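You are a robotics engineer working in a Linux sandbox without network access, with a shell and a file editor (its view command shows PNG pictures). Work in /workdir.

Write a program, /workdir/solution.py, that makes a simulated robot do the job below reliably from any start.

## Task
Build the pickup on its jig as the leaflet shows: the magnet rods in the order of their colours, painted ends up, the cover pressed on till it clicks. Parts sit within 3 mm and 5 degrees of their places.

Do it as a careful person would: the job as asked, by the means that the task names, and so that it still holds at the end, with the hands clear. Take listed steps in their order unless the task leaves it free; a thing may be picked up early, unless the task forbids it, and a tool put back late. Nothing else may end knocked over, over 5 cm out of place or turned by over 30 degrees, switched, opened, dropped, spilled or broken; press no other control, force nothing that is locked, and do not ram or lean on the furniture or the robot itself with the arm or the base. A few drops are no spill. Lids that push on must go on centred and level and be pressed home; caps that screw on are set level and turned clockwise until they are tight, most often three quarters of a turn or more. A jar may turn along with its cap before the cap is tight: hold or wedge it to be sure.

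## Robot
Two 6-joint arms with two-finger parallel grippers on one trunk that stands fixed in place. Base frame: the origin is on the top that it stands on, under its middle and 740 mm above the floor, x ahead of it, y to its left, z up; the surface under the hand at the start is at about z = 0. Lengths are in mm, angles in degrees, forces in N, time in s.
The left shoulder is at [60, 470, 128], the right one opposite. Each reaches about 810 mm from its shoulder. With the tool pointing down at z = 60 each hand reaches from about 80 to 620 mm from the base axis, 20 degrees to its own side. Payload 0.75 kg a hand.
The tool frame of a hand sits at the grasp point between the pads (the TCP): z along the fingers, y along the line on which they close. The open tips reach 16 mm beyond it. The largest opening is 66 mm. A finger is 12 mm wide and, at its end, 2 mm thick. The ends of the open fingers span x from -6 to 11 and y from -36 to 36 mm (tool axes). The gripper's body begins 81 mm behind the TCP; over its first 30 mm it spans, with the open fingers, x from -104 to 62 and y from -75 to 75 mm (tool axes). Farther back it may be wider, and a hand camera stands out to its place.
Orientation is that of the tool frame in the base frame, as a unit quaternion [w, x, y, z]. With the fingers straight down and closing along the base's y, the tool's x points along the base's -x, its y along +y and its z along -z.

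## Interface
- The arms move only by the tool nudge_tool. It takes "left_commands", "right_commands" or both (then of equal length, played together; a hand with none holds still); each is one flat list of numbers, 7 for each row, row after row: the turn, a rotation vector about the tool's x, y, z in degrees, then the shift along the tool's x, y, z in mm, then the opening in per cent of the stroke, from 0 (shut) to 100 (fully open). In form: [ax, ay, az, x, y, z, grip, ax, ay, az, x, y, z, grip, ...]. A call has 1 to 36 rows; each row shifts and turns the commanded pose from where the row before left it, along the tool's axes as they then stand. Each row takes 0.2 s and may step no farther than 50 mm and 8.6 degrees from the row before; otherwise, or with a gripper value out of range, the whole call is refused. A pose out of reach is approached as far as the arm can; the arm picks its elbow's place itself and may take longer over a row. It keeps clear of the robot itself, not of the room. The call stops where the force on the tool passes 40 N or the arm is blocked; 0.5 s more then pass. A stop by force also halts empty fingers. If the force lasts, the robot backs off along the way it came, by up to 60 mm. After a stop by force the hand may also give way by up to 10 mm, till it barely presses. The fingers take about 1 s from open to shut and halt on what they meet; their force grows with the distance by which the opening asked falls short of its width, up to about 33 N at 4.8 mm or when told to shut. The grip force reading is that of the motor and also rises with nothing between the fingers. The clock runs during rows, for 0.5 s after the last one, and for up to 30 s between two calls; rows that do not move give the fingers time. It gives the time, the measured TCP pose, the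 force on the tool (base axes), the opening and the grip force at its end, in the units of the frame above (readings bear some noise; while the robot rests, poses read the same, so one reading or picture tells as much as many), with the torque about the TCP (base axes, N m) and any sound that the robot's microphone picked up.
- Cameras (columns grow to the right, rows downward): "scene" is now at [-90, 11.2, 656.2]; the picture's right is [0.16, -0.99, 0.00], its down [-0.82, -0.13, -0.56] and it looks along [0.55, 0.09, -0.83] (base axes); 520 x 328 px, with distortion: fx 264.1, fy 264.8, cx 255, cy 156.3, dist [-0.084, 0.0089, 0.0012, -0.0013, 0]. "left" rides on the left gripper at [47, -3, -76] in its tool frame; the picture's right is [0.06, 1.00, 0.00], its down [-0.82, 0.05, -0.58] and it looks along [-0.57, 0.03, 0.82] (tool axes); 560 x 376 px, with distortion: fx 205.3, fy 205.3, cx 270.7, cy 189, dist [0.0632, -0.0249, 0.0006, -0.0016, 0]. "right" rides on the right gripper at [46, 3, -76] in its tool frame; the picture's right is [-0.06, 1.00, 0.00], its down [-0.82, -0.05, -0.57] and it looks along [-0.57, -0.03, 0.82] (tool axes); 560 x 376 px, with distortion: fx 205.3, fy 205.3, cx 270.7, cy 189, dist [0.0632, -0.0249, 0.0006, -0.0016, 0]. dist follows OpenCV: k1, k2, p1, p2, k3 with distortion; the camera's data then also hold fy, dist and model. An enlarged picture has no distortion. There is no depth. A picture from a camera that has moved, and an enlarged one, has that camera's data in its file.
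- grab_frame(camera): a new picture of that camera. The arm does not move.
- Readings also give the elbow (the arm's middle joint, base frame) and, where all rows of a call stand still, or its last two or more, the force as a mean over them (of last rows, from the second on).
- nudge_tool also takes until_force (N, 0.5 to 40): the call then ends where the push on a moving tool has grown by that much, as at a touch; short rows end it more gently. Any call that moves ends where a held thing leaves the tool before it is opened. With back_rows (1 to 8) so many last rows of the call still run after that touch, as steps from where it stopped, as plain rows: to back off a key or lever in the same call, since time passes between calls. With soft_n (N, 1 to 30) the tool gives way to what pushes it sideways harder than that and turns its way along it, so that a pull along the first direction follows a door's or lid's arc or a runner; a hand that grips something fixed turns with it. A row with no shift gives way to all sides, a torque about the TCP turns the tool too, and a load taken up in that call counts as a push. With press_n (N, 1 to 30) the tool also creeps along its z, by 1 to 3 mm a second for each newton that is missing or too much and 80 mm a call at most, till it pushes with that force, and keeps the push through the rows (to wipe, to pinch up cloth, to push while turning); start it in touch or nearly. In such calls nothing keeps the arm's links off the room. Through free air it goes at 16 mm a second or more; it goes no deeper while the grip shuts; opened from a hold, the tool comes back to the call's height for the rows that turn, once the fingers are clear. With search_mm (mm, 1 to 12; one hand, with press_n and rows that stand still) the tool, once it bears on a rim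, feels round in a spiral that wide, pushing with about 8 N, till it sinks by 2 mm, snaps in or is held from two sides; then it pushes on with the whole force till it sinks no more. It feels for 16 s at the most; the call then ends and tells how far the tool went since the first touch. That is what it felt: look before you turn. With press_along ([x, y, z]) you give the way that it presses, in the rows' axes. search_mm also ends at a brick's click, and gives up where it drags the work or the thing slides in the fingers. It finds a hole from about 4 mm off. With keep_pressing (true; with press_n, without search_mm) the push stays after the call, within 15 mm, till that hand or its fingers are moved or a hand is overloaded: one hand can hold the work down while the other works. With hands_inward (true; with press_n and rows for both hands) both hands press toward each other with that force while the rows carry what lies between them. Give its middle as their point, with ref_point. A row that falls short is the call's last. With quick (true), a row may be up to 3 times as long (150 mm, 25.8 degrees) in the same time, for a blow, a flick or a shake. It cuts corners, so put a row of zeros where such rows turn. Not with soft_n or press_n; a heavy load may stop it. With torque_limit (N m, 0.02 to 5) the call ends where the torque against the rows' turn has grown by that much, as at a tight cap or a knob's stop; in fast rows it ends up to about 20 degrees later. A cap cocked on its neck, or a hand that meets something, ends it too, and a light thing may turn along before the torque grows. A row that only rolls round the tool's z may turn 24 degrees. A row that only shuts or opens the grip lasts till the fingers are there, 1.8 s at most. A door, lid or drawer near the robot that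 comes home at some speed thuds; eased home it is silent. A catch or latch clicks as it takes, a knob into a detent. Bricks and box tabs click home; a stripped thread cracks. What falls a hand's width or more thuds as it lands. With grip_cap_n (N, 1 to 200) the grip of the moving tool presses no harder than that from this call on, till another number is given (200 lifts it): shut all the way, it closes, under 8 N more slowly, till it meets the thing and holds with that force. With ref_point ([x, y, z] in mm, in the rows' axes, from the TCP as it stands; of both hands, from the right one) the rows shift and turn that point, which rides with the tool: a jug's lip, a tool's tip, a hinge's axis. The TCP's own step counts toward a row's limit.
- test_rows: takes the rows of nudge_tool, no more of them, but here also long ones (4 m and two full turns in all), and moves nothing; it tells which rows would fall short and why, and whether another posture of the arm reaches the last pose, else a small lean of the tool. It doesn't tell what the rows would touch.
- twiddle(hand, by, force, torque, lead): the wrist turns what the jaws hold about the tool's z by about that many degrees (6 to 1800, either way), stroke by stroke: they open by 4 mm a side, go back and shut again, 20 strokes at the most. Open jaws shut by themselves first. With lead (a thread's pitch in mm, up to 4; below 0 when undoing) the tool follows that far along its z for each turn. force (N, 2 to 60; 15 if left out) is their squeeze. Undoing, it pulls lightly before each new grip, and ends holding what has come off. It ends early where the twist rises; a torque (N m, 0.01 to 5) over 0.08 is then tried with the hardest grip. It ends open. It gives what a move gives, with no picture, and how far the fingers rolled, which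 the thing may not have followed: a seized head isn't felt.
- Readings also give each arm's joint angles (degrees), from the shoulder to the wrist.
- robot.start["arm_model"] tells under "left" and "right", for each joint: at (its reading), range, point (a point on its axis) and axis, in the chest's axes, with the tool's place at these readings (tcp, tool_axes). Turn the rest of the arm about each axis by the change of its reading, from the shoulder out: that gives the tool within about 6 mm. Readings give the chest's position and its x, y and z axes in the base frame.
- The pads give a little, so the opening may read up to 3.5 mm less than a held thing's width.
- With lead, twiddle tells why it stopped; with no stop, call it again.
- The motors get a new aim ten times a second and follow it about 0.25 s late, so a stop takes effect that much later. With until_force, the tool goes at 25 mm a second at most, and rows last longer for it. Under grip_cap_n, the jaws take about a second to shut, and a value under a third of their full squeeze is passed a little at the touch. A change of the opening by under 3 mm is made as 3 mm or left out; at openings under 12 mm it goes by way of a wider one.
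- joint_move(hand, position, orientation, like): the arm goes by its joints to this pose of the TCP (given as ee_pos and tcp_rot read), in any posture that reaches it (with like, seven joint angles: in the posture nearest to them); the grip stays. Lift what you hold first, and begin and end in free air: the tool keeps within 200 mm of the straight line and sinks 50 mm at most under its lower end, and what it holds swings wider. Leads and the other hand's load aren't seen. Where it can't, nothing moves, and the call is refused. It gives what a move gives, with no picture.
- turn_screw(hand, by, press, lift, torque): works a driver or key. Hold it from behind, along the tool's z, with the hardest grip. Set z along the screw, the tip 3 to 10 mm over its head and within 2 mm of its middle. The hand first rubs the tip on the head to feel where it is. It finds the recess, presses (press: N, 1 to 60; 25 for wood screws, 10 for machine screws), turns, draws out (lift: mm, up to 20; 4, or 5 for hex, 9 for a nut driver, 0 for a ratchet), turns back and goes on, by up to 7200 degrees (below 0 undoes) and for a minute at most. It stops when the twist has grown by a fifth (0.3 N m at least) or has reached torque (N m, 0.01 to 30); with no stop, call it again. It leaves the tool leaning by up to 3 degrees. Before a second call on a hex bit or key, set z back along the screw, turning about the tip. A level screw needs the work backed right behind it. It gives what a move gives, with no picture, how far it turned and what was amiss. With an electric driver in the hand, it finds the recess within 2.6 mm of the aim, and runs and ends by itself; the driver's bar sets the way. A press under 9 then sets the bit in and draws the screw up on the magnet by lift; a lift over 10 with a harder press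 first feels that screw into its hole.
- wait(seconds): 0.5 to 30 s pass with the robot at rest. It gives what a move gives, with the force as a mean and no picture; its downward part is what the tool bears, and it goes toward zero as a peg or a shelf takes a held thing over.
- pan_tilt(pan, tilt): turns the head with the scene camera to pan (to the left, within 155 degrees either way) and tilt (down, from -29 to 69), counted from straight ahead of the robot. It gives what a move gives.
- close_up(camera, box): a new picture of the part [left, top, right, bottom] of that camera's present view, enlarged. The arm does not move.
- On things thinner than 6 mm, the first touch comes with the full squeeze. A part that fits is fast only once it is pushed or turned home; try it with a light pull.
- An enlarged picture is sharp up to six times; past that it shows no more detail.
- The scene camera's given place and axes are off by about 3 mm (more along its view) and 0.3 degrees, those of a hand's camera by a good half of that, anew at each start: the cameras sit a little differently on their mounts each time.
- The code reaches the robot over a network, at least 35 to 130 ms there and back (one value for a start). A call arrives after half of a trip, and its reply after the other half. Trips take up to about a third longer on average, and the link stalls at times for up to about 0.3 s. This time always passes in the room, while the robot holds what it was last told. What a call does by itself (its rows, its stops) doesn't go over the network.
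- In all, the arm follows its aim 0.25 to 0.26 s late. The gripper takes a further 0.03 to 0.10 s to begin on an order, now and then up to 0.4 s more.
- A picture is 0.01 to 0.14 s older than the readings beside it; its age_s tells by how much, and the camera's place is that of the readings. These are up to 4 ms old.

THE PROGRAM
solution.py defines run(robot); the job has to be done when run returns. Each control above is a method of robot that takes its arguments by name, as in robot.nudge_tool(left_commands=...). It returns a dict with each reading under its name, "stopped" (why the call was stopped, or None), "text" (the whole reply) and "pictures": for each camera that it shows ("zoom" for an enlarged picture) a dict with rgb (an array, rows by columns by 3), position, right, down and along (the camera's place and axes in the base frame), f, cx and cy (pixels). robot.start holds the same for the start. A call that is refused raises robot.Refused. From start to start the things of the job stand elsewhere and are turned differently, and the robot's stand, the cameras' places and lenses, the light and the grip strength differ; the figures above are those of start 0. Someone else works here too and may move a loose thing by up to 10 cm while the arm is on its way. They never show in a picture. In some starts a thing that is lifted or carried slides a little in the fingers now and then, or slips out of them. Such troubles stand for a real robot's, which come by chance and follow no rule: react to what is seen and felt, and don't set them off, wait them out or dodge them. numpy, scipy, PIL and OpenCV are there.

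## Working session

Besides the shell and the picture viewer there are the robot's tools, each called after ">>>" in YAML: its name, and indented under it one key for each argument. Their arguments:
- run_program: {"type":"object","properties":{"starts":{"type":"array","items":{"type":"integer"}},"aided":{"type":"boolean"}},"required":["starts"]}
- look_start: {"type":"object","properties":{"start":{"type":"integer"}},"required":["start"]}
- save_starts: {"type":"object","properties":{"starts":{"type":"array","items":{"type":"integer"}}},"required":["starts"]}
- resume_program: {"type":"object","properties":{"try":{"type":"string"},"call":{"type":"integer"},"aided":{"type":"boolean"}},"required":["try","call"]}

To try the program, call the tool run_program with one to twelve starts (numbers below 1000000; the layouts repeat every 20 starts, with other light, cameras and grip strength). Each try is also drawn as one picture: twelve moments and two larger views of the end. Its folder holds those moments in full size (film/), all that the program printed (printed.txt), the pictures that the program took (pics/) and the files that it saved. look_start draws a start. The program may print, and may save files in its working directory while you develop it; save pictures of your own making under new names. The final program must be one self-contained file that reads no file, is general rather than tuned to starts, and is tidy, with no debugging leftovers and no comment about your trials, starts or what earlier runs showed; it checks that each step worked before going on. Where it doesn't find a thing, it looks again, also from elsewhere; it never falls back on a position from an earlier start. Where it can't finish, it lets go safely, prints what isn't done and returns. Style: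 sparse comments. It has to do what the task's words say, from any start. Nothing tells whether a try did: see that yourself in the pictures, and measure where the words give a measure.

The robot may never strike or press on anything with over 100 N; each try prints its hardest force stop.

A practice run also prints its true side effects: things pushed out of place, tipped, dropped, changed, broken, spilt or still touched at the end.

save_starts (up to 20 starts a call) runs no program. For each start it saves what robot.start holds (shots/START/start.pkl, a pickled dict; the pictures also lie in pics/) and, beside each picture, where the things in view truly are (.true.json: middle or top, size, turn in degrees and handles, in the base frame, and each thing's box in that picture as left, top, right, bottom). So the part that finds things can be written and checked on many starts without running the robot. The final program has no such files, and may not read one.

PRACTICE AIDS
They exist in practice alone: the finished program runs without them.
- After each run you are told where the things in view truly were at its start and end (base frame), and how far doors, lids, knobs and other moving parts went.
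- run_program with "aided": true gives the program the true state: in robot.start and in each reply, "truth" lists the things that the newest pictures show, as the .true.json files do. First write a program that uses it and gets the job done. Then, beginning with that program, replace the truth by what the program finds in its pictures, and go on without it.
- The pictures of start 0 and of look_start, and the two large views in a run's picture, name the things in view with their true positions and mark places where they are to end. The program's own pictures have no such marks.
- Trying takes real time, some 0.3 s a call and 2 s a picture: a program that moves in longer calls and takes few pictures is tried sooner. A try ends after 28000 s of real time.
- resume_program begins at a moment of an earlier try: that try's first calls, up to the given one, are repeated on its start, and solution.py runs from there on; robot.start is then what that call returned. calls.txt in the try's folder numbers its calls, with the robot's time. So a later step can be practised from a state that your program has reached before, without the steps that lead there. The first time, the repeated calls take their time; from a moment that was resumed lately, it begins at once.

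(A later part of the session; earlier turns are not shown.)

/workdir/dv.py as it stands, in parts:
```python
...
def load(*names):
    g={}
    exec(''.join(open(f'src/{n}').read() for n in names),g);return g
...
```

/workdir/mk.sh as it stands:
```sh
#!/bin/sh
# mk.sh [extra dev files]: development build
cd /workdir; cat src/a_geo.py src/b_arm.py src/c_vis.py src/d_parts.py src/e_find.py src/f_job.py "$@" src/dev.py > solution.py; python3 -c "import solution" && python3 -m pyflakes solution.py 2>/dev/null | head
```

```bash
cd /workdir && cat src/e_find.py
```

```text
# ---------------------------------------------------------------- finding things

def hsv(rgb):
    return np.moveaxis(cv2.cvtColor(np.asarray(rgb, np.float32), cv2.COLOR_RGB2HSV), -1, 0)


def tinted(rgb, middle, spread, least):
    hue, saturation, value = hsv(rgb)
    return (np.abs((hue - middle + 180) % 360 - 180) < spread) & (saturation > least) & (value > 12)


def paint(rgb, colour):
    """How strongly pixels have a rod's colour; paint lies above 1."""
    weights = dict(red=(2.5, -4.25, 1.75), yellow=(0, 2.75, -2.75), blue=(0, -5, 5))[colour]
    return rgb @ np.array(weights) / (rgb.max(-1) + 6)


def blobs(mask, close=1, trim=1):
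    """The pixels (column, row) of each patch of a mask, the largest first."""
    mask = mask.astype(np.uint8)
    for operation, size in ((cv2.MORPH_CLOSE, close), (cv2.MORPH_OPEN, trim)):
        mask = cv2.morphologyEx(mask, operation, cv2.getStructuringElement(cv2.MORPH_ELLIPSE, (size, size)))
    count, labels = cv2.connectedComponents(mask)
    rows, columns = np.nonzero(labels)
    pixels, labels = np.c_[columns, rows].astype(float), labels[rows, columns]
    return sorted((pixels[labels == k] for k in range(1, count)), key=len, reverse=True)


def colour_row(rgb):
    """The colours of six dots in an even row from left to right, and the row's middle; or None."""
    dots = [(b.mean(0), colour) for colour in RODS for b in blobs(paint(rgb, colour) > .9)
            if 3 < len(b) and np.ptp(b, axis=0).max() < min(24, 2 + 2 * np.ptp(b, axis=0).min())]
    places, rows = np.array([dot[0] for dot in dots]), []
    for a, b in itertools.permutations(places, 2):
        if b[0] - a[0] > max(30, 8 * abs(b[1] - a[1])):
            misses = norm(np.linspace(a, b, 6)[:, None] - places) / norm(b - a)
            colours = [dots[k][1] for k in misses.argmin(1)]
            if misses.min(1).max() < .025 and all(colours.count(colour) == 2 for colour in RODS):
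                rows.append((norm(b - a), colours, (a + b) / 2))
    return max(rows, key=lambda row: row[0])[1:] if rows else None


class Survey:
    """The table as the head's camera sees it, laid out as a plan with one pixel a millimetre."""
    FAR, HEIGHT = 530, 20.

    def __init__(self, robot, seated, tilt=56, half_width=350):
        robot.pan_tilt(pan=0, tilt=tilt)
        self.robot, self.lens = robot, robot.grab_frame(camera='scene')['pictures']['scene']
        self.cam, self.half_width = View(self.lens).cam, half_width
        x, y = np.meshgrid(self.FAR - np.arange(self.FAR + 30.), half_width - np.arange(2. * half_width), indexing='ij')
        grid = np.stack([x, y, np.full(x.shape, self.HEIGHT)], -1)
        plan = np.zeros(grid.shape, np.float32)
        for rows, columns in itertools.product(*(np.array_split(np.arange(n), 3) for n in x.shape)):
            tile = np.ix_(rows, columns)
            view = self.look(grid[tile][[0, 0, -1, -1], [0, -1, 0, -1]], 8)
            plan[tile] = view.sample(view.project(grid[tile]))
        self.gain = WOOD / np.exp(np.log(np.maximum(plan[(x < 400) & (x > 0) & (np.abs(y) < 350)], 8)).mean(0))
        self.plan = np.maximum(plan * self.gain, 0).astype(np.float32)
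        _, saturation, value = hsv(self.plan)
        self.white = (saturation < .25) & (value > 165)
        paper = self.white.sum(1) > 300
        if not paper.any():
            raise Failed('the leaflet is not to be seen')
        foot = np.nonzero(paper)[0].max()
        self.leaflet = self.place([np.nonzero(self.white[foot - 2])[0].mean(), foot], 0)
        self.free = (x < x[foot, 0] - 3) & (np.hypot(np.maximum(x - 8, 0), y) > 60)
        self.value, self.seated = value, seated
        self.jig = self.place_jig()
        board = blobs((value < 160) & self.free, 1, 41)[0].astype(np.float32)
        self.board = np.float32([self.place(corner, BOARD)[:2] for corner in cv2.boxPoints(cv2.minAreaRect(board))])

    def look(self, points, margin):
        box = zoom_box(self.lens, at(inv(self.cam), points), margin)
        return View(self.robot.close_up(camera='scene', box=box)['pictures']['zoom'])

    def place(self, pixel, z):
        """The point at that height which a pixel of the plan shows."""
        eye, point = self.cam[:3, 3], [self.FAR, self.half_width, self.HEIGHT] - np.asarray(pixel) @ [[0, 1, 0], [1, 0, 0]]
        return eye + (point - eye) * (z - eye[2]) / (self.HEIGHT - eye[2])

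    def floor(self, pixel, height):
        """The height of what bears the thing that a pixel shows at some height above its foot."""
        top = max([0] + [t.pose[2, 3] + t.part.high[2] for t in self.seated if not isinstance(t.part, Rod)])
        for z, half in ((BAR + top, (33, 7) if top > 2 else (46, 9)), (BAR - 12, JIG.high[:2])):
            if (np.abs(at(inv(self.jig), self.place(pixel, z + height))[:2]) < half).all():
                return z
        return BOARD * (cv2.pointPolygonTest(self.board, self.place(pixel, BOARD + height)[:2].tolist(), True) > 3)

    def order(self):
        """The colours of the rods, as the leaflet's view from above gives them."""
        for y in (-125, 0, 125):
            row = colour_row(self.look(self.leaflet + [[x, y, 1.38 * x] for x in (0, 85)], 30).img * self.gain)
            if row:
                return row[0]
        raise Failed('the leaflet can\'t be read')

    def lay(self, pixels, z):
        """The level pose at that height in the middle of a patch, with x along its length."""
        middle, size, angle = cv2.minAreaRect(pixels.astype(np.float32))
        return shift(*self.place(middle, z)) @ turn(z=-90 - angle + 90 * (size[1] > size[0]))

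    def place_jig(self):
        for pixels in [b for b in blobs(tinted(self.plan, 215, 40, .04) & self.free, 9, 7) if 3500 < len(b) < 13000][:1]:
            M = shift(z=19) @ self.lay(pixels, BAR - 19)
            red = at(inv(M), self.place(np.argwhere((paint(self.plan, 'red') > 1) & (self.value > 105))[:, ::-1], BAR - 12))
            sides = [((np.abs(red[:, 0]) < 32) & (np.abs(red[:, 1] - y) < 7)).sum() for y in (-33, 33)]
            if max(sides) > 50:
                return M @ turn(z=180 * np.argmax(sides))
        raise Failed('the jig is not to be seen')

    def fit(self, part, pixels, z, tilts):
        """The best of some poses of a part that shows in a patch, and its quality."""
        middle = (part.low + part.high) / 2
        poses = [self.lay(pixels, z + middle[2]) @ turn(z=yaw) @ turn(x=roll) @ turn(y=pitch) @ shift(*-middle)
                 for yaw in (0, 180)[:1 + (part is BOBBIN)] for roll, pitch in tilts]
        view = self.look(at(poses[0], part.corners), 12)
        starts = slide(view, part.edges, poses, 8 * view.scale(poses[0][:3, 3]), part.own, 1)[:6]
        sigma = (6, 6, 6, 6, 6, 6) if len(tilts) > 1 else (6, 6, 6, .1, .1, 6)
        M, quality = max((fit(view, part.edges, start, sigma, part.own, (4, 3, 2, 2, 2)) for start in starts), key=lambda pair: pair[1])
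        trace('survey', view, part, poses[0], M, quality)
        return shift(*view.on_plane(view.project(at(M, middle)), z + middle[2]) - at(M, middle)) @ M, quality

    def parts(self, part):
        mask = {PLATE: tinted(self.plan, 21, 6, .57) & (self.value > 85), BOBBIN: self.value < 66, COVER: self.white}[part]
        found = []
        for pixels in [b for b in blobs(mask & self.free, 7, 7) if 450 < len(b) < 4500][:3]:
            z = self.floor(pixels.mean(0), part.high[2] / 2)
            found.append(self.fit(part, pixels, z + 9 * (part is PLATE), [(0, 0)]))
            if found[-1][1] < .5:
                M, quality = self.fit(part, pixels, z + 3, list(itertools.product(range(-45, 46, 15), (-15, 0, 15))))
                found.append((M, quality - .1))
        return [Thing(part, M) for M, quality in sorted(found, key=lambda pair: -pair[1])[:1] if quality > .3]

    def rods(self, rod):
        found = []
        for pixels in blobs((paint(self.plan, rod.colour) > 1) & (self.value > 105) & self.free):
            seated = [at(self.jig @ t.pose, [0, 0, rod.length - 1.5]) for t in self.seated if t.part is rod]
            if any(norm(self.place(pixels.mean(0), cap[2]) - cap) < 5 for cap in seated):
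                continue
            if 7 < len(pixels) < 90 and np.ptp(pixels, axis=0).max() < 13:
                z = self.floor(pixels.mean(0), rod.length - 1.5)
                found.append(Thing(rod, shift(*self.place(pixels.mean(0), z + rod.length - 1.5)[:2], z)))
        return found


def find_jig(view, M, seated, sigma, radius):
    """The jig's pose in a hand camera's view: first by its colours, which nothing else shares, then by all its edges."""
    own = [box + t.pose[:3, 3] for t in seated for box in t.part.solids]
    rough = locate(view, JIG_COLOURS, M, sigma, radius, own, reaches=(48, 32, 20, 12, 8, 5, 3, 2))[0]
    return fit(view, JIG.edges, rough, sigma, own, (2, 2), M)


def find_cap(view, rod, M, radius):
    """The pose of the standing rod of that colour that is nearest to M, or None."""
    cap = at(M, [0, 0, rod.length - 1.7])
    caps = [b for b in blobs((paint(view.img, rod.colour) > 1) & (view.hidden == 0), 5, 5) if 8 < len(b) / view.scale(cap) ** 2 < 50]
    places = [p for p in (view.on_plane(b.mean(0), cap[2]) - cap for b in caps) if norm(p) < radius + 3]
    return shift(*min(places, key=norm)) @ M if places else None


def find_held_cap(view, rod, M):
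    """Slides a held rod's pose along the slit between the fingers to where its paint begins."""
    def score(pose):
        paints = [paint(view.sample(view.project(at(pose, [[[x, y, rod.length - z] for y in (-1, 0, 1) for x, z in places]]))), rod.colour)
                  for places in ([(2.4, 3.4), (2.4, 2.4), (2.4, 1.4), (.5, 0)], [(2.4, 4.7), (2.4, 5.7), (2.4, 6.7)])]
        return np.clip(paints[0], .3, 1.3).mean() - np.clip(paints[1], .3, 1.3).mean()

    across = unit(np.cross(view.tool[:3, 1], at(M, [0, 0, rod.length]) - view.cam[:3, 3]))
    best = max(np.arange(-8, 8.1, .2), key=lambda s: score(shift(*across * s) @ M) - .02 * abs(s))
    return shift(*across * best) @ M, score(shift(*across * best) @ M)


def find_foot(view, rod, M):
    """Turns a held rod's pose about its cap till the foot's edge fits too."""
    def contrast(pose):
        _, uv, n, _ = view.layout(rod.foot, pose)
        return norm((view.sample((uv + n)[None]) - view.sample((uv - n)[None]))[0].mean(0))

    top = shift(z=rod.length - 1)
    angles = np.arange(-8, 8.1, .2)
    poses = [M @ top @ turn(y=a) @ inv(top) for a in angles]
    scores = np.array([contrast(pose) for pose in poses]) * np.exp(-.5 * (angles / 8) ** 2)
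    trace('foot', angles[scores.argmax()], scores.max(), np.median(scores))
    return poses[scores.argmax()] if scores.max() > 5 else M
```

```bash
cd /workdir && cat src/f_job.py src/dev.py
```

```text
# ---------------------------------------------------------------- the job

class Job:
    def __init__(self, robot):
        self.robot = robot
        self.arms = [Arm(robot, hand) for hand in ('left', 'right')]
        self.arm = None                           # the arm at work
        self.survey, self.jig, self.loose = None, None, []
        self.seated = []                          # things on the jig, posed in its axes
        self.held = None                          # the thing in the hand, posed in the tool's axes
        self.failures = []

    # ---- planning

    def look_round(self, tilt, half_width):
        """Finds the jig and all that is still loose with the head's camera."""
        self.park()
        self.survey = survey = Survey(self.robot, self.seated, tilt, half_width)
        if self.jig is None or norm(untwist(inv(self.jig) @ survey.jig)) > 5:
            self.jig = survey.jig
            for arm in self.arms:
                arm.jig = None
        self.loose = [t for rod in RODS.values() for t in survey.rods(rod)]
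        for part in (PLATE, BOBBIN, COVER):
            self.loose += [] if self.on_jig(part) else survey.parts(part)
        trace('SURVEY', *[f'{t.part.name[:3]}{t.pose[:3, 3].round().astype(int).tolist()}{lean(t.pose):.0f}' for t in self.loose])

    def on_jig(self, part):
        return next((t for t in self.seated if t.part is part), None)

    def plan(self, thing, seat):
        """The cheapest way to take a thing and bring it to its seat: cost, arm, grasp, seat."""
        part, rod = thing.part, isinstance(thing.part, Rod)
        others = np.vstack([t.top() for t in self.loose + [Thing(JIG, self.jig @ shift(z=-12))] if t is not thing])
        leaflet = self.survey.leaflet[0] - 10
        ways = []
        for arm, tilt in itertools.product(self.arms, (12, 4, 20, -4, -12)):
            places = [(arm.strain(self.jig @ S @ grasp(part.hold, tilt)), k, S) for k, S in enumerate((seat, seat @ turn(z=180)))]
            for yaw, roll in itertools.product(range(0, 360, 15 if rod else 180), (0, -6, 6)):
                cost, _, S = places[yaw // 180] if part is BOBBIN else min(places)
                cost += abs(tilt - 10) / 6 + abs(roll) / 2 + (arm is not self.arm) + 2 * self.failures.count(((part,), arm))
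                if cost >= min([way[0] for way in ways], default=np.inf):
                    continue
                tool = thing.pose @ turn(z=yaw) @ grasp(part.hold, tilt, roll)
                cost += arm.strain(tool) + min(arm.strain(shift(z=30) @ tool), 6) + norm(tool[:2, 3] - arm.base) / 100
                cost += (max(7 - finger_room(tool, part.width + 14, others), 0) / 2) ** 2
                cost += (max(15 - body_room(tool, leaflet), 0) / 6) ** 2
                cost += max(-arm.side * tool[1, 3] - 130, 0) / 5
                if rod:
                    cost += (1 - unit(arm.base - tool[:2, 3]) @ unit(tool[:2, 0])) / 2
                ways.append((cost, arm, turn(z=yaw), tilt, roll, S))
        return min(ways, key=lambda way: way[0], default=(np.inf,))

    def park(self):
        if self.arm is not None:
            self.arm.rise()
            self.arm.move(self.arm.rest, 35)
        self.arm = None

    def engage(self, arm):
        if arm is not self.arm:
            self.park()
            self.arm = arm
        if arm.adrift:
            arm.anchor(arm.rest)
        if arm.jig is None:
            self.calibrate(arm)

    # ---- seeing with a hand's camera

    def calibrate(self, arm):
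        """Finds the camera's place from the fingers' edges, and the joints' errors from views of the jig."""
        sense = turn(z=90 + 90 * arm.side)
        sights, jig, mounted = [], self.jig, False

        def errors(x):
            J = shift(*x[6:8]) @ self.jig @ turn(z=x[8])
            misses = [untwist(inv(J) @ arm.chain.fk(q + x[:6]) @ arm.mount @ C) / [.5, .5, .6, .5, .5, .2] for q, C in sights]
            return np.concatenate(misses + [x[:6] / 2.5, x[6:] / [3, 3, .7]])

        arm.opening = 100.
        for tilt, height, yaw in (8, 72, 0), (16, 62, 20), (4, 62, -20), (12, 66, 0), (10, 80, 10), (6, 66, -10):
            arm.move(arm.hover(self.jig @ sense @ turn(z=yaw) @ grasp(0, tilt, x=20 + tilt), height))
            mounted = mounted or self.find_mount(arm)
            view = arm.look(at(jig, JIG.corners), 8 if sights else 20)
            M, quality = find_jig(view, jig, self.seated, (20, 20, 14, 6, 6, 8), 35)
            trace('jig', view, JIG, jig, M, quality)
            if mounted and quality > .55:
                sights.append((arm.q, inv(view.cam) @ M))
                result = least_squares(errors, np.zeros(9), loss='soft_l1', f_scale=2)
                x = result.x
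                trace('offset', x, np.abs(result.fun).max())
                arm.offset, jig = x[:6], shift(*x[6:8]) @ self.jig @ turn(z=x[8])
            if len(sights) == 3:
                arm.jig = jig
                return
        raise Failed(f'the {arm.hand} hand\'s camera can\'t make out the jig')

    def find_mount(self, arm):
        view = arm.look(at(arm.pose(), np.vstack([finger_corners(arm.gap, side)[2:4] for side in (1, -1)])), 14)
        view.hidden[:] = 0
        M, quality = locate(view, finger_model(arm.gap), view.tool, (6, 6, 8, .1, .1, .1), 10, reaches=(8, 6, 4, 3, 2, 2))
        trace('fingers', untwist(inv(view.tool) @ M), quality)
        if quality > .6:
            arm.mount = inv(M) @ view.cam
        return quality > .6

    def see(self, part, M, radius, sigma):
        """Where a loose thing is, within a radius of where it should be."""
        view = self.arm.look(at(M, part.corners), 4 + radius)
        if isinstance(part, Rod):
            start = find_cap(view, part, M, radius)
            if start is None:
                trace('nocap', view, part, M, M, 0)
                raise Failed(f'the {part.name} is not where it was')
            found, quality = locate(view, part.edges, start, sigma, 1.5, step=2)
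        else:
            found, quality = locate(view, part.edges, M, sigma, radius, part.own, guesses=60)
        trace('see', view, part, M, found, quality)
        if quality < .5:
            raise Failed(f'the {part.name} is not where it was')
        return found

    def see_held(self, view=None):
        """Brings the pose of the thing in the hand up to date."""
        arm, part, close = self.arm, self.held.part, view is None
        if abs(arm.gap + 1.3 - part.width) > 2.5:
            raise Failed(f'the {part.name} is not in the hand')
        view = view or arm.look(at(arm.pose() @ self.held.pose, part.corners), 8)
        M = view.tool @ self.held.pose
        if isinstance(part, Rod):
            start, painted = find_held_cap(view, part, M)
            if not close:
                return self.see_held() if norm((start - M)[:3, 3]) > .7 else None
            view.hidden[:] = 0
            found, quality = fit(view, part.edges, start, (1, .4, 1, .2, .2, .01), reaches=(5, 4, 3, 2, 2))
            found, quality = find_foot(view, part, found), min(quality, painted)
        else:
            found, quality = locate(view, part.edges, M, (3, 1, 3, 2, 3, 1), 5, part.own)
        trace('held', view, part, M, found, quality)
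        if quality < .3:
            raise Failed(f'the {part.name} has turned in the hand')
        self.held.pose = inv(view.tool) @ found

    def hide_held(self, view):
        view.blocks = [(view.tool @ self.held.pose, low - .3, high + .3) for low, high in self.held.part.solids]

    def see_jig(self):
        """Brings the poses of the jig and the held thing up to date."""
        arm = self.arm
        near = np.sign(arm.pose()[:3, 0] @ arm.jig[:3, 0])
        view = arm.look(at(arm.jig, [[x * near, y, -12] for x in (64, -15) for y in (-42, 42)]), 2)
        if not isinstance(self.held.part, Rod):
            self.see_held(view)
        self.hide_held(view)
        found, quality = find_jig(view, arm.jig, self.seated, (5, 5, 4, 1, 1, 2), 8)
        trace('base', view, JIG, arm.jig, found, quality)
        arm.jig = found if quality > .5 else arm.jig

    def see_hole(self, seat):
        """The same from close up, for a rod and the bobbin."""
        arm, bobbin = self.arm, self.on_jig(BOBBIN).pose
        near = np.sign(arm.pose()[:3, 0] @ arm.jig[:3, 0])
        points = at(arm.jig, seat[:3, 3] + [[28 * near, 0, 0], [-6 * near, 0, 15]])
        view = arm.look(np.vstack([points, at(arm.pose() @ self.held.pose, self.held.part.corners)]), 3)
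        self.see_held(view)
        self.hide_held(view)
        view.blocks += [(arm.jig @ t.pose, t.part.low, t.part.high) for t in self.seated if isinstance(t.part, Rod)]
        found, quality = locate(view, BOBBIN.edges, arm.jig @ bobbin, (2, 2, 1.5, .4, .4, 1), 2, BOBBIN.own, 8)
        trace('hole', view, BOBBIN, arm.jig @ bobbin, found, quality)
        arm.jig = found @ inv(bobbin) if quality > .3 else arm.jig

    def measure(self, seat):
        """The held thing's pose in its seat's axes."""
        if isinstance(self.held.part, Rod):
            self.see_hole(seat)
        else:
            self.see_jig()
        return inv(self.arm.jig @ seat) @ self.arm.pose() @ self.held.pose

    def check(self, part, seat, within=2.8):
        """Makes sure, with the hand clear, that a thing sits in its seat."""
        arm = self.arm
        view = arm.look(at(arm.jig, JIG.corners), 5)
        jig, quality = find_jig(view, arm.jig, self.seated + [Thing(part, seat)], (5, 5, 4, 1.5, 1.5, 2), 8)
        trace('check', view, JIG, arm.jig, jig, quality)
        arm.jig = jig if quality > .5 else arm.jig
        M = arm.jig @ seat
        if isinstance(part, Rod):
            view = arm.look(at(M, part.corners), 10)
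            found, quality = locate(view, part.edges, M, (1, 1, 1.5, .2, .2, .01), 2, guesses=4, step=2)
        else:
            found, quality = locate(view, part.edges, M, (3, 3, 3, 3, 3, 2), 3, part.own)
        trace('check', view, part, M, found, quality)
        miss = norm(at(found, part.corners) - at(M, part.corners)).max()
        trace('CHECK', part.name, miss, quality)
        if quality < .45 or miss > within:
            raise Failed(f'the {part.name} does not sit in its place')

    # ---- handling

    def pick(self, thing, arm, yaw, tilt, roll):
        self.engage(arm)
        part, M, G = thing.part, thing.pose, grasp(thing.part.hold, tilt, roll)
        M, G = (M, yaw @ G) if part is BOBBIN else (M @ yaw, G)
        sigma = np.array([6, 6, 4, .5, .5, .01] if isinstance(part, Rod) else [6, 6, 4, 1.5, 1.5, 5])
        arm.opening = 100.
        arm.move(arm.hover(M @ G, max(CARRY - at(M @ G, TIP)[2], 50)))
        arm.move(arm.hover(M @ G, 48))
        M = self.see(part, M, 22, sigma * [2, 2, 2.5, 2, 2, 1.5])
        arm.opening = (part.width + 16) / STROKE * 100
        arm.move(arm.hover(M @ G, 28 if part is PLATE else 18), 10)
        M = self.see(part, M, 5, sigma)
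        arm.move(M @ G, 4)
        for _ in range(3):
            arm.trim(M @ G, TIP, 0, 1., 2.)
            M = self.see(part, M, 2, sigma / 2)
            miss = untwist(inv(M @ G) @ arm.pose())
            trace('grasp miss', miss)
            if norm(miss[:2]) < 2 and abs(miss[2]) < 1.8:
                break
        if np.abs(miss[:3]).max() > 3.5:
            raise Failed(f'the fingers don\'t get round the {part.name}')
        arm.grip(0)
        pose = inv(arm.pose()) @ M
        squared = rot(np.degrees(np.cross(pose[:3, 1], [0, np.sign(pose[1, 1]), 0])))
        self.held = Thing(part, frame(squared @ pose[:3, :3], pose[:3, 3] * [1, 0, 1]))
        self.loose.remove(thing)
        trace('gap', arm.gap)
        arm.rise()
        self.see_held()

    def goal(self, seat, height):
        return self.arm.jig @ seat @ shift(z=height) @ inv(self.held.pose)

    def stand_off(self, seat, height, **how):
        self.arm.move(self.arm.above(self.goal(seat, height), self.held.pose[:3, 3], 4.5), 5, **how)

    def peck(self, seat, height, beyond, enough):
        """Aims the held thing and lowers it from the height at which it begins to go in; True if it went in."""
        arm, part = self.arm, self.held.part
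        self.measure(seat)
        arm.trim(self.goal(seat, height), self.held.pose[:3, 3], 3.5, .6, 5 if isinstance(part, Rod) else .6)
        for more in (0, 3):
            arm.lower(self.goal(seat, height), self.held.pose[:3, 3], beyond + more)
            error = shift(z=-height) @ self.measure(seat)
            trace('PECK', part.name, untwist(error))
            depth = -at(error, [[x * part.high[0], 0, 0] for x in (-.9, .9)])[:, 2].max()
            if depth > enough and norm(error[:2, 3]) < 2.5:
                return True
            if depth < 1.3:
                return False
        return isinstance(part, Rod) and depth > 1.8

    def insert(self, seat, height, beyond, enough, clear=0.):
        arm = self.arm
        for attempt in range(3):
            goal = self.goal(seat, height + clear)
            if attempt:
                arm.rise()
                arm.move(arm.hover(shift(*25 * arm.jig[:3, 1]) @ goal, 30))
                self.see_held()
            arm.move(arm.hover(goal, max(CARRY - at(goal, TIP)[2], 24)))
            arm.move(arm.hover(goal, 20), 12)
            self.see_jig()
            if clear:
                self.stand_off(seat, height + clear)
            for k in range(5):
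                self.stand_off(seat, height, free=k == 0)
                if self.peck(seat, height, beyond, enough):
                    return
        raise Failed(f'the {self.held.part.name} does not go into its place')

    def press_home(self, seat):
        """Presses on the cover's top, with the fingertips on both sides of the rods, till it clicks."""
        arm = self.arm
        for x in (0, -16, 16, 0):
            if arm.snapped:
                return
            self.check(COVER, seat, 7)
            arm.opening = 12 / STROKE * 100
            goal = arm.jig @ seat @ grasp(COVER.high[2], 0, x=x)
            arm.move(arm.hover(goal, 20), 12)
            arm.move(arm.above(goal, TIP, 8), 5)
            arm.trim(goal, TIP, 8, 1., 3.)
            arm.lower(goal, TIP, 2)
            arm.press(30, 10)
            trace('PRESS', x, arm.snapped, untwist(inv(goal) @ arm.pose()))
            arm.rise(100)
        if not arm.snapped:
            raise Failed('the cover does not click')

    def release(self):
        self.arm.relax()
        self.arm.grip(self.held.part.width + 14)
        self.held = None

    def fit_part(self, part, seat):
        things = [t for t in self.loose if t.part is part]
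        if not things:
            raise Failed(f'no {part.name} is to be seen')
        way, thing = min(((self.plan(t, seat), t) for t in things), key=lambda pair: pair[0][0])
        if way[0] == np.inf:
            raise Failed(f'the {part.name} is out of reach')
        cost, arm, yaw, tilt, roll, way_round = way
        trace('PLAN', part.name, thing.pose[:3, 3], cost, arm.hand, heading(yaw), tilt, roll, heading(way_round))
        self.pick(thing, arm, yaw, tilt, roll)
        seat = seat if part is BOBBIN else way_round
        if isinstance(part, Rod):
            self.insert(seat, 15, 6.5, 3)
        elif part is COVER:
            arm.snapped = False
            self.insert(seat, 13, 14, 3, clear=6)
            arm.press(8, 3)
            arm.press(30, 8)
            trace('PRESS', arm.snapped)
        else:
            self.insert(seat, PIN_TOP - part.seat, PIN_TOP - part.seat + 1, 2.8)
        self.release()
        arm.rise(100)
        if part is COVER:
            self.press_home(seat)
        self.check(part, seat)
        self.seated.append(Thing(part, seat))

    def recover(self, attempt):
        if self.held is not None:
            self.release()
        self.look_round(*((56, 350), (50, 420))[attempt > 1])

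    def persist(self, step, *arguments):
        """Tries a step again, after a new look round, till it works."""
        for attempt in range(4):
            try:
                if attempt or self.survey is None:
                    self.recover(attempt)
                return step(*arguments)
            except (Failed, self.robot.Refused) as failure:
                trace('FAILED', str(failure))
                trouble = failure
                self.failures.append((arguments[:1], self.arm))
        raise Failed(str(trouble))

    def build(self):
        for arm in self.arms:
            arm.anchor(arm.rest)
        rods = [(RODS[colour], x) for colour, x in zip(self.persist(lambda: self.survey.order()), HOLES)]
        for part, x in [(PLATE, 0), (BOBBIN, 0), *sorted(rods, key=lambda rod: rod[0].length), (COVER, 0)]:
            self.persist(self.fit_part, part, shift(x, 0, part.seat))


def run(robot):
    job = Job(robot)
    try:
        job.build()
    except Failed as trouble:
        print('Not done:', trouble)
    job.park()

# ---------------------------------------------------------------- dev only
import pickle, traceback, os
np.set_printoptions(precision=2, suppress=True, linewidth=200)
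LOG = []
class Spy:
    def __init__(s, robot):
        s.r, s.start, s.Refused, s.n, s.t = robot, robot.start, robot.Refused, 0, 0.
        s.last = robot.start
    def __getattr__(s, name):
        f = getattr(s.r, name)
        def g(**k):
            s.n += 1
            r = f(**k)
            s.t = r.get('time_s', s.t); s.last = r
            LOG.append(dict(kind='call', n=s.n, name=name, args=k, reply={a: b for a, b in r.items() if a != 'pictures'}))
            extra = [l for l in r.get('text', '').split('\n') if l and not l.startswith(('left_', 'right_', 'chest', 'head', 'time_s', 'left joints', 'right joints'))]
            if (extra and name not in ('close_up', 'grab_frame')) or r.get('stopped'): say('   !!', name, r.get('stopped'), ' | '.join(extra)[:400])
            return r
        return g
SPY = OUT = None
def say(*a):
    print('[%d %.0fs]' % (SPY.n, SPY.t), *[round(float(x), 2) if isinstance(x, (float, np.floating)) else x for x in a], file=OUT, flush=True)
def note(tag, **k):
    LOG.append(dict(kind=tag, n=SPY.n, **k))
def snap(tag, v, *items):
    im = v.rgb.copy()
    for model, M, own in items:
        P, uv, n, seen = v.layout(model, M, own); d, f = v.edges(uv, n, model['outside'], 2)
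        for p, s, ok in zip(uv, seen, f & (np.abs(d) < 1)):
            if s: cv2.circle(im, tuple(int(round(x * 16)) for x in p), 14, (0, 255, 0) if ok else (255, 0, 255), -1, cv2.LINE_AA, 4)
    cv2.imwrite('o%04d_%s.jpg' % (SPY.n, tag), im[..., ::-1], [cv2.IMWRITE_JPEG_QUALITY, 88])
    note('view', name=tag, cam=v.cam, tool=getattr(v, 'tool', None), poses=[i[1] for i in items], blocks=v.blocks)
def trace(tag, *a):
    if a and isinstance(a[0], View):
        v, part, M, F, q = a
        say(tag, part.name, untwist(inv(M) @ F), q)
        snap(tag + '_' + part.name.split()[0], v, (part.edges, F, part.own))
        LOG[-1].update(prior=M, part=part.name, hidden=np.packbits(v.hidden))
    else:
        say(tag, *a)
        if tag.isupper(): print(SPY.n, tag, *[round(float(x), 1) if isinstance(x, (float, np.floating)) else np.round(x, 1) if isinstance(x, np.ndarray) else x for x in a], file=BRIEF, flush=True)
def truth(name):
    return [t for t in SPY.last.get('truth') or [] if name in t['name']]
_run = run
def run(robot):
    global SPY, OUT, BRIEF
    BRIEF = open('brief.txt', 'w')
    OUT = open('say.txt', 'w')
    SPY = Spy(robot)
    try:
        _run(SPY)
        print('END', SPY.n, SPY.t, file=BRIEF, flush=True)
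    except Exception:
        say(traceback.format_exc()); print(traceback.format_exc()[-300:])
    finally:
        pickle.dump(LOG, open('log.pkl', 'wb'))
```

```bash
cd /workdir && ./mk.sh; cat src/x_mess.py dv.py rep.py sv1.py hc.py; ls runs runs/019_start0
```

```text
# dev: drops things on purpose
def mess_build(self):
    rng = np.random.default_rng(int(abs(sum(self.robot.start['left_joint angles'])) * 100))
    for arm in self.arms:
        arm.anchor(arm.rest)
    self.look_round(56, 350)
    drop_plate = rng.random() < .4
    if not drop_plate:
        self.fit_part(PLATE, shift())
    on_jig = rng.integers(2)
    for k, part in enumerate([BOBBIN, COVER, RODS['red'], RODS['yellow']] + [PLATE] * drop_plate):
        try:
            things = [t for t in self.loose if t.part is part]
            way, thing = min(((self.plan(t, shift()), t) for t in things), key=lambda pair: pair[0][0])
            cost, arm, yaw, tilt, roll, way_round = way
            self.pick(thing, arm, yaw, tilt, roll)
            for _ in range(200):
                over = k == on_jig
                off = [rng.uniform(-25, 25), rng.uniform(-22, 22)] if over else [rng.uniform(-150, 150), rng.uniform(-70, 90)]
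                r = 0 if over or part.width in (5, 20) else rng.choice([-75, -65, 65, 75])
                P = self.jig @ shift(*off, 30 if part.width != 5 else 15) @ turn(z=rng.uniform(-25, 25) + 180 * rng.integers(2) if over else rng.uniform(0, 360)) @ turn(x=r)
                tool = P @ inv(self.held.pose)
                if (over or abs(off[0]) > 105) and arm.strain(tool) < 4 and arm.strain(shift(z=40) @ tool) < 9 and body_room(tool, self.survey.leaflet[0] - 10) > 8 and min(norm((t.pose - P)[:2, 3]) for t in self.loose) > 45:
                    break
            trace('DROP', part.name, P[:3, 3], heading(P), r)
            arm.move(shift(z=40) @ tool); arm.move(tool)
            arm.grip(45)
            self.loose.append(Thing(part, P)); self.held = None
            arm.move(shift(z=40) @ tool)
            arm.move(arm.hover(self.jig @ turn(z=90 + 90 * arm.side) @ grasp(0, 10), 90))
        except Failed as e:
            trace('FAILED', str(e)); self.held = None
    self.look_round(56, 350)
    r = self.robot.grab_frame(camera='scene')
    for t in r['truth']:
        trace('TRUTH', t['name'], t['centre'], t['yaw'], t['tilt'])
        if t['tilt'] > 3 or 'plate' in t['name']:
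            v = self.survey.look(np.array([t['centre']]), 60 if t['size'][0] > 6 else 25)
            note('mess', truth=t)
            cv2.imwrite('m_%d.png' % SPY.n, v.rgb[..., ::-1])
    cv2.imwrite('plan.png', np.clip(self.survey.plan, 0, 255).astype(np.uint8)[..., ::-1])
Job.build = mess_build
import pickle,json,glob,sys
import numpy as np, cv2
np.set_printoptions(precision=2,suppress=True,linewidth=200)
def load(*names):
    g={}
    exec(''.join(open(f'src/{n}').read() for n in names),g);return g
def pic(path):
    p=json.load(open(path.replace('.png','.json')));p['rgb']=cv2.imread(path)[...,::-1].copy();return p
def qR(q):
    from scipy.spatial.transform import Rotation as Rot
    return Rot.from_quat([q[1],q[2],q[3],q[0]]).as_matrix()
def overlay(v,model,M,own=(),k=1,im=None):
    P,uv,n,seen=v.layout(model,M,own);d,f=v.edges(uv,n,model['outside'],2)
    if im is None: im=cv2.resize(v.rgb,None,fx=k,fy=k,interpolation=cv2.INTER_CUBIC)
    for p,s,ok in zip(uv,seen,f&(np.abs(d)<1)):
        if s: cv2.circle(im,tuple(int(round(x*16)) for x in ((p+.5)*k-.5)),16,(0,255,0) if ok else (255,0,255),-1,cv2.LINE_AA,4)
    return im
from mont import mont
def run_data(d):
    """log entries and a map from my call number to picture file"""
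    L=pickle.load(open(d+'/log.pkl','rb'))
    files=sorted((f for f in glob.glob(d+'/pics/*.png') if '/000_' not in f),key=lambda f:int(f.split('/')[-1].split('_')[0]))
    ns=[e['n'] for e in L if e['kind']=='call' and e['name'] in('close_up','grab_frame')]
    return L,dict(zip(ns,files))
def views(d,S):
    """(log entry, hand, View) for each traced view of a run"""
    L,P=run_data(d);cam={e['n']:e['args']['camera'] for e in L if e['kind']=='call' and e['name'] in('close_up','grab_frame')}
    for e in L:
        if e['kind']=='view' and e['n'] in P:
            v=S.View(pic(P[e['n']]));v.cam=e['cam'];v.tool=e['tool'];v.blocks=e['blocks']
            if 'hidden' in e: v.hidden=np.unpackbits(e['hidden'])[:v.hidden.size].reshape(v.hidden.shape)
            yield e,cam[e['n']],v
import sys,glob,re
import numpy as np
pk={}
for d in sorted(glob.glob(sys.argv[1]+'_start*')):
    b=open(d+'/brief.txt').read().split('\n');s=open(d+'/say.txt').read().split('\n')
    seq=''
    for l in b:
        w=l.split()
        if len(w)<2: continue
        if w[1]=='PLAN': seq+=' '+w[2][:2]+':'
        if w[1]=='PECK': seq+='.'
        if w[1]=='PRESS': seq+='P' if 'True' in l else 'p'
        if w[1]=='FAILED': seq+=' [%s %s]'%(w[0],' '.join(w[2:])[:70])
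        if w[1].isupper() and w[1] not in('PLAN','PECK','PRESS','FAILED','CHECK','SURVEY'): seq+=' <%s %s>'%(w[0],' '.join(w[1:])[:40])
        if w[0]=='END': seq+=' END '+w[2]
    print(d[5:],seq,open(d+'/printed.txt').read().strip()[-200:])
    for l in s:
        if '] held' in l:
            v=[float(x) for x in l.split('[')[2].split(']')[0].split()]
            if sum(x*x for x in v[:3])>float(sys.argv[2] if len(sys.argv)>2 else 2.2)**2: print('      ',l)
        if '!!' in l and 'heard: snap' not in l: print('      ',l[:200])
from dv import *
import time
G=load('a_geo.py','b_arm.py','c_vis.py','d_parts.py','e_find.py')
class NS: pass
S=NS();S.__dict__.update(G)
DIRS=sorted(glob.glob('runs/00[45]_start*'),key=lambda d:int(d.split('start')[1]))
TR=[]
G['trace']=lambda *a:TR.append(a)
class Fake:
    """renders close-ups out of the saved ones"""
    def __init__(s,d):
        s.scene=pic(d+'/pics/003_scene.png');s.V=[S.View(s.scene)]+[S.View(pic(f)) for f in sorted(glob.glob(d+'/pics/00[4-9]_zoom.png'),key=lambda f:json.load(open(f[:-3]+'json'))['f'])]
    def pan_tilt(s,**k): pass
    def grab_frame(s,**k): return dict(pictures=dict(scene=s.scene))
    def close_up(s,camera,box):
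        p=s.scene;k=520/(box[2]-box[0]);f=p['f']*k;c=(np.array([p['cx'],p['cy']])-box[:2])*k
        u,v=np.meshgrid(np.arange(520.),np.arange(327.));d=np.stack([(u-c[0])/f,(v-c[1])/f],-1)
        out=np.zeros((327,520,3),np.float32)
        for w in s.V:
            uv=d*w.f+w.centre;ok=w.shows(uv);out[ok]=w.sample(uv,w.rgb.astype(np.float32))[ok]
        return dict(pictures=dict(zoom=dict(p,rgb=np.clip(out,0,255).astype(np.uint8),f=f,cx=c[0],cy=c[1],dist=None)))
if __name__=='__main__':
  ims=[]
  for d in ([DIRS[int(a)] for a in sys.argv[1:]] or DIRS):
    t0=time.time();T=json.load(open(d+'/truth.json'));TR.clear()
    s=S.Survey(Fake(d),[]);out=[d[9:],''.join(c[0] for c in s.order())]
    J=s.jig;tj=[t for t in T if 'jig' in t['name']][0];e0=J[:2,3]-tj['centre'][:2]
    out+=['leaf',(s.leaflet-J[:3,3])[:2].round(),'jig',e0.round(),round(J[2,3]),round(S.heading(J)+90,1)]
    for part in (S.PLATE,S.BOBBIN,S.COVER):
        t=[t for t in T if part.name in t['name']][0];n=len(TR)
        f=s.parts(part)
        if not f: out+=['\n   MISSING',part.name];continue
        M=f[0].pose;c=S.at(M,(part.low+part.high)/2);da=(S.heading(M)-t['yaw']+180)%360-180
        if part is not S.BOBBIN: da=(da+90)%180-90
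        out+=['|',part.name[0],(c-t['centre']-np.r_[e0,0]).round(),round(da),round(S.lean(M)),t['tilt'],[round(float(a[-1]),2) for a in TR[n:]]]
    for rod in S.RODS.values():
        ts=[t for t in T if t['name'].startswith(dict(red='short',yellow='medium',blue='long')[rod.colour])]
        f=s.rods(rod);out+=[rod.colour[0]+str(len(f))+'/'+str(len(ts))]
        for x in f:
            e=min((x.pose[:3,3]-np.r_[t['centre'][:2]+e0,t['foot_top_z'][0]] for t in ts),key=S.norm)
            if S.norm(e)>3.5: out+=[e.round(),x.pose[:3,3].round()]
    print(*out,round(time.time()-t0,1))
from dv import *
import solution as S
import copy
S.trace=lambda *a:None
n=0;sc=[];bad=[]
for d in sorted(glob.glob(sys.argv[1])):
    for e,h,v in views(d,S):
        if h=='scene' or 'rod' not in e.get('part',''): continue
        r=S.RODS[e['part'].split()[0]]
        if e['name'].startswith('held'):
            v.hidden[:]=0;M=e['prior'];st,s=S.find_held_cap(v,r,M)
            F,q=S.fit(v,r.edges,st,(1,.4,1,.2,.2,.01),reaches=(5,4,3,2,2))
            cap=lambda M:S.at(M,[0,0,r.length]);dd=S.at(S.inv(F),cap(e['poses'][0]))-[0,0,r.length]
            sc.append([s,q,S.norm(cap(st)-cap(F))])
            if S.norm(dd)>1 or s<.3 or q<.5: print(d,e['n'],e['part'],round(s,2),round(q,2),dd);bad.append(overlay(v,r.edges,F))
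        elif e['name'].startswith(('see','nocap')):
            c=S.find_cap(v,r,e['poses'][0],5);n+=1
            if c is None or S.norm((c-e['poses'][0])[:3,3])>1: print('CAP',d,e['n'],e['part'],None if c is None else (c-e['poses'][0])[:3,3])
print(n,np.percentile(sc,[1,10,50,90,99],axis=0))
bad=[cv2.resize(b,(420,282)) for b in bad[:12]];bad+=[0*bad[0]]*(-len(bad)%4)
cv2.imwrite('/tmp/a.png',np.vstack([np.hstack(bad[i:i+4]) for i in range(0,len(bad),4)])[...,::-1])
runs:
002_start1
003_start0
004_start0
004_start1
004_start2
004_start3
004_start4
004_start5
004_start6
004_start7
004_start8
004_start9
005_start10
005_start11
005_start12
005_start13
005_start14
005_start15
005_start16
005_start17
005_start18
005_start19
005_start20
005_start27
006_start0
007_start0
008_start0
008_start11
009_start0
009_start12
010_start0
010_start10
010_start11
010_start12
011_start12
012_start12
013_start12
013_start16
014_start12
014_start16
015_start0
015_start12
015_start15
015_start19
015_start3
015_start7
016_start100
016_start101
016_start102
016_start103
016_start104
016_start107
017_start105
017_start106
017_start108
017_start109
017_start110
017_start111
017_start112
017_start113
017_start114
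017_start115
017_start116
017_start119
018_start120
018_start121
018_start122
018_start123
018_start124
018_start125
018_start126
018_start127
018_start128
018_start129
018_start130
018_start131
019_start0
019_start1
019_start11
019_start2
019_start3
019_start8

runs/019_start0:
brief.txt
calls.txt
film
film.png
log.pkl
m_168.png
m_169.png
o0014_survey_plate.jpg
o0015_survey_bobbin.jpg
o0016_survey_cover.jpg
o0019_jig_jig.jpg
o0021_jig_jig.jpg
o0023_jig_jig.jpg
o0026_see_plate.jpg
o0028_see_plate.jpg
o0033_see_plate.jpg
o0037_held_plate.jpg
o0040_base_jig.jpg
o0040_held_plate.jpg
o0042_base_jig.jpg
o0042_held_plate.jpg
o0045_base_jig.jpg
o0045_held_plate.jpg
o0047_base_jig.jpg
o0047_held_plate.jpg
o0053_base_jig.jpg
o0053_held_plate.jpg
o0055_base_jig.jpg
o0055_held_plate.jpg
o0057_base_jig.jpg
o0057_held_plate.jpg
o0063_base_jig.jpg
o0063_held_plate.jpg
o0068_check_jig.jpg
o0068_check_plate.jpg
o0071_see_bobbin.jpg
o0073_see_bobbin.jpg
o0075_see_bobbin.jpg
o0079_held_bobbin.jpg
o0089_see_cover.jpg
o0091_see_cover.jpg
o0096_see_cover.jpg
o0100_held_cover.jpg
o0108_see_red.jpg
o0110_see_red.jpg
o0116_see_red.jpg
o0120_held_red.jpg
o0129_jig_jig.jpg
o0131_jig_jig.jpg
o0133_jig_jig.jpg
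o0136_see_yellow.jpg
o0138_see_yellow.jpg
o0142_see_yellow.jpg
o0146_held_yellow.jpg
o0164_survey_bobbin.jpg
o0165_survey_bobbin.jpg
o0166_survey_cover.jpg
pics
plan.png
printed.txt
say.txt
solution.py
```

View /workdir/start0/pics/000_scene.png

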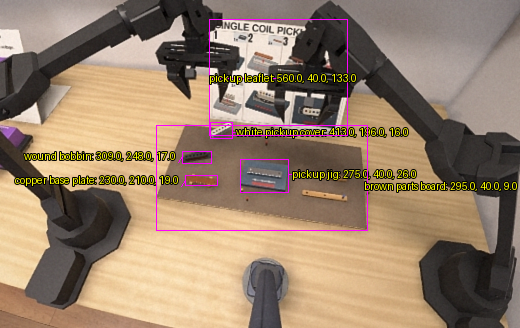

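```bash
cd /workdir && python3 - <<'E'
import pickle,numpy as np
L=pickle.load(open('runs/015_start15/log.pkl','rb'))
C=[e for e in L if e['kind']=='call']
for i,e in enumerate(C):
    r=e['reply']
    if r.get('stopped'):
        for f in C[max(0,i-7):i+2]:
            r=f['reply']
            print(f['n'],f['name'],r.get('time_s'),r.get('left_ee_pos'),r.get('left_finger_gap'),r.get('right_finger_gap'),r.get('stopped'))
        print()
E
python3 rep.py runs/018 | cut -c1-220; python3 rep.py runs/017 | cut -c1-220; cat sl.py
```

```text
59 nudge_tool 83.9 [302.0, 330.0, 231.2] 33.8 30.0 None
60 close_up None None None None None
61 nudge_tool 85.8 [302.0, 330.0, 231.3] 33.8 13.2 None
62 nudge_tool 88.1 [302.0, 329.9, 231.3] 33.8 13.2 None
63 nudge_tool 90.3 [301.9, 329.9, 231.4] 33.8 13.2 None
64 close_up None None None None None
65 nudge_tool 94.2 [301.9, 329.9, 231.4] 33.8 13.0 None
66 nudge_tool 95.7 [301.9, 329.9, 231.4] 33.8 0.0 stopped in row 3 (right hand): the held thing left the tool; the commanded pose is now the measured one
67 nudge_tool 97.3 [302.0, 329.9, 231.5] 33.8 28.0 None

018_start120  pl:. bo:. re:. re:. ye:. ye:. bl:.. bl:. co:.P END 394.0 
       [47 43s] held plate [ 0.73 -0.    2.3   0.18 -1.04  0.2 ] 0.65
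018_start121  pl:. bo:. re:. re:. ye:. ye:. bl:. bl:. co:.P END 380.7 
018_start122  pl:. bo:. re:. re:. ye:. ye:. bl:. bl:. co:..P END 422.0 
018_start123  pl:. bo:. re:... re:. ye:.. ye:. bl:. bl:. co:...P END 430.1 
       [308 421s]    !! nudge_tool None stops so far: 1, the hardest at 43 N
       [309 422s]    !! nudge_tool None stops so far: 1, the hardest at 43 N
       [310 424s]    !! nudge_tool None stops so far: 1, the hardest at 43 N
       [311 426s]    !! nudge_tool None stops so far: 1, the hardest at 43 N
       [312 427s]    !! joint_move None stops so far: 1, the hardest at 43 N
       [314 430s]    !! nudge_tool None stops so far: 1, the hardest at 43 N
018_start124  pl:.. bo:. re:. re:. ye:. ye:. bl:. bl:.. co:.P END 414.2 
       [46 46s] held plate [ 0.78  0.1   3.12 -0.03 -0.76  0.14] 0.64
018_start125  pl:.. bo:. re:. re:. ye:. ye:. bl:.. bl:. co:.P END 402.5 
018_start126  pl:. bo:. re:. re:. ye:. ye:. bl:. bl:. co:.P END 397.4 
018_start127  pl:. bo:. re:. re:. ye:. ye:. bl:. bl:. co:.P END 378.5 
018_start128  pl:. bo:. re:. re:. ye:. ye:. bl:. bl:. co:.P END 424.4 
       [48 46s] held plate [ 0.14  0.1   2.81  0.02 -0.33  0.06] 0.72
018_start129  pl:. bo:. re:. re:. ye:. ye:. bl:. bl:. co:.P END 395.8 
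       [44 39s] held plate [-0.05  0.04  2.39  0.19 -0.1   0.09] 0.7
       [77 88s] held bobbin [ 0.1  -0.05 -3.57  0.39 -0.42 -0.31] 0.63
018_start130  pl:. bo:. re:. re:.. ye:. ye:. bl:. bl:. co:.P END 394.6 
       [40 36s] held plate [ 0.83 -0.02  2.33 -0.04  0.82 -0.13] 0.65
018_start131  pl:. bo:. re:. re:. ye:. ye:. bl:. bl:. co:..P END 408.0 
       [283 383s] held cover [ 1.44 -0.03  2.45 -0.16 -7.15  0.17] 0.57
017_start105  pl:... bo:. re:.. re:. ye:. ye:. bl:. bl:. co:.P END 434.8 
017_start106  pl:... bo:. re:. re:. ye:.. ye:. bl:. bl:. co:.P END 402.6 
017_start108  pl:. bo: [62 the bobbin is not where it was] bo:. re:. re:.. ye:. ye:. bl:. bl:. co:..P END 437.2 
017_start109  pl:. bo:. re:. re:.. ye:. ye:. bl:.. bl:. co:.P END 405.6 
017_start110  pl:.. bo:............ re: [174 the red rod has turned in the hand] re:. re:. ye:.. ye:. bl:. bl:. co:......p [432 the cover does not sit in its place] co:.P END 641.0 
017_start111  pl:. bo:. re:. re:. ye:. ye:. bl:. bl:. co:.P END 382.9 
017_start112  pl:. bo:. re:. re:. ye:. ye:. bl:. bl:. co:.P END 408.6 
       [47 47s] held plate [ 1.14  0.08  2.07 -0.01 -1.12  0.14] 0.77
017_start113  pl:. bo:. re:. re:.. ye:. ye:. bl:. bl:. co:.P END 396.4 
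017_start114  pl:.. bo:. re:. re:. ye:. ye:. bl:. bl:.. co:.P END 429.5 
017_start115  pl:. bo:....... re:. re:.. ye:. ye:.. bl:. bl:.. co:..P END 499.6 
017_start116  pl:. bo:. re:. re:. ye:. ye:. bl:. bl:. co:.P END 402.1 
       [50 46s] held plate [ 0.82  0.01  2.68 -0.13 -1.39  0.13] 0.67
017_start119  pl:. bo:. re:. re:. ye:. ye:. bl:. bl:. co:.P END 392.6 
import glob,re,sys
import numpy as np
n={}
for d in sorted(glob.glob(sys.argv[1])):
    state=0;tot=0
    for l in open(d+'/say.txt'):
        if '] gap' in l: state=1;k=0;tot=np.zeros(6)
        if state and '] trim' in l:
            state=0;n[name]=n.get(name,0)+1
            if abs(tot[2])>1.6 or abs(tot[0])>1.6 or abs(tot[4])>4: print(d[5:],l.split(']')[0],name,tot.round(1))
        if state and '] held' in l:
            name=l.split('held ')[1].split(' [')[0]
            tot=tot+np.array([float(x) for x in l.split('[')[2].split(']')[0].split()])
print(n)
```

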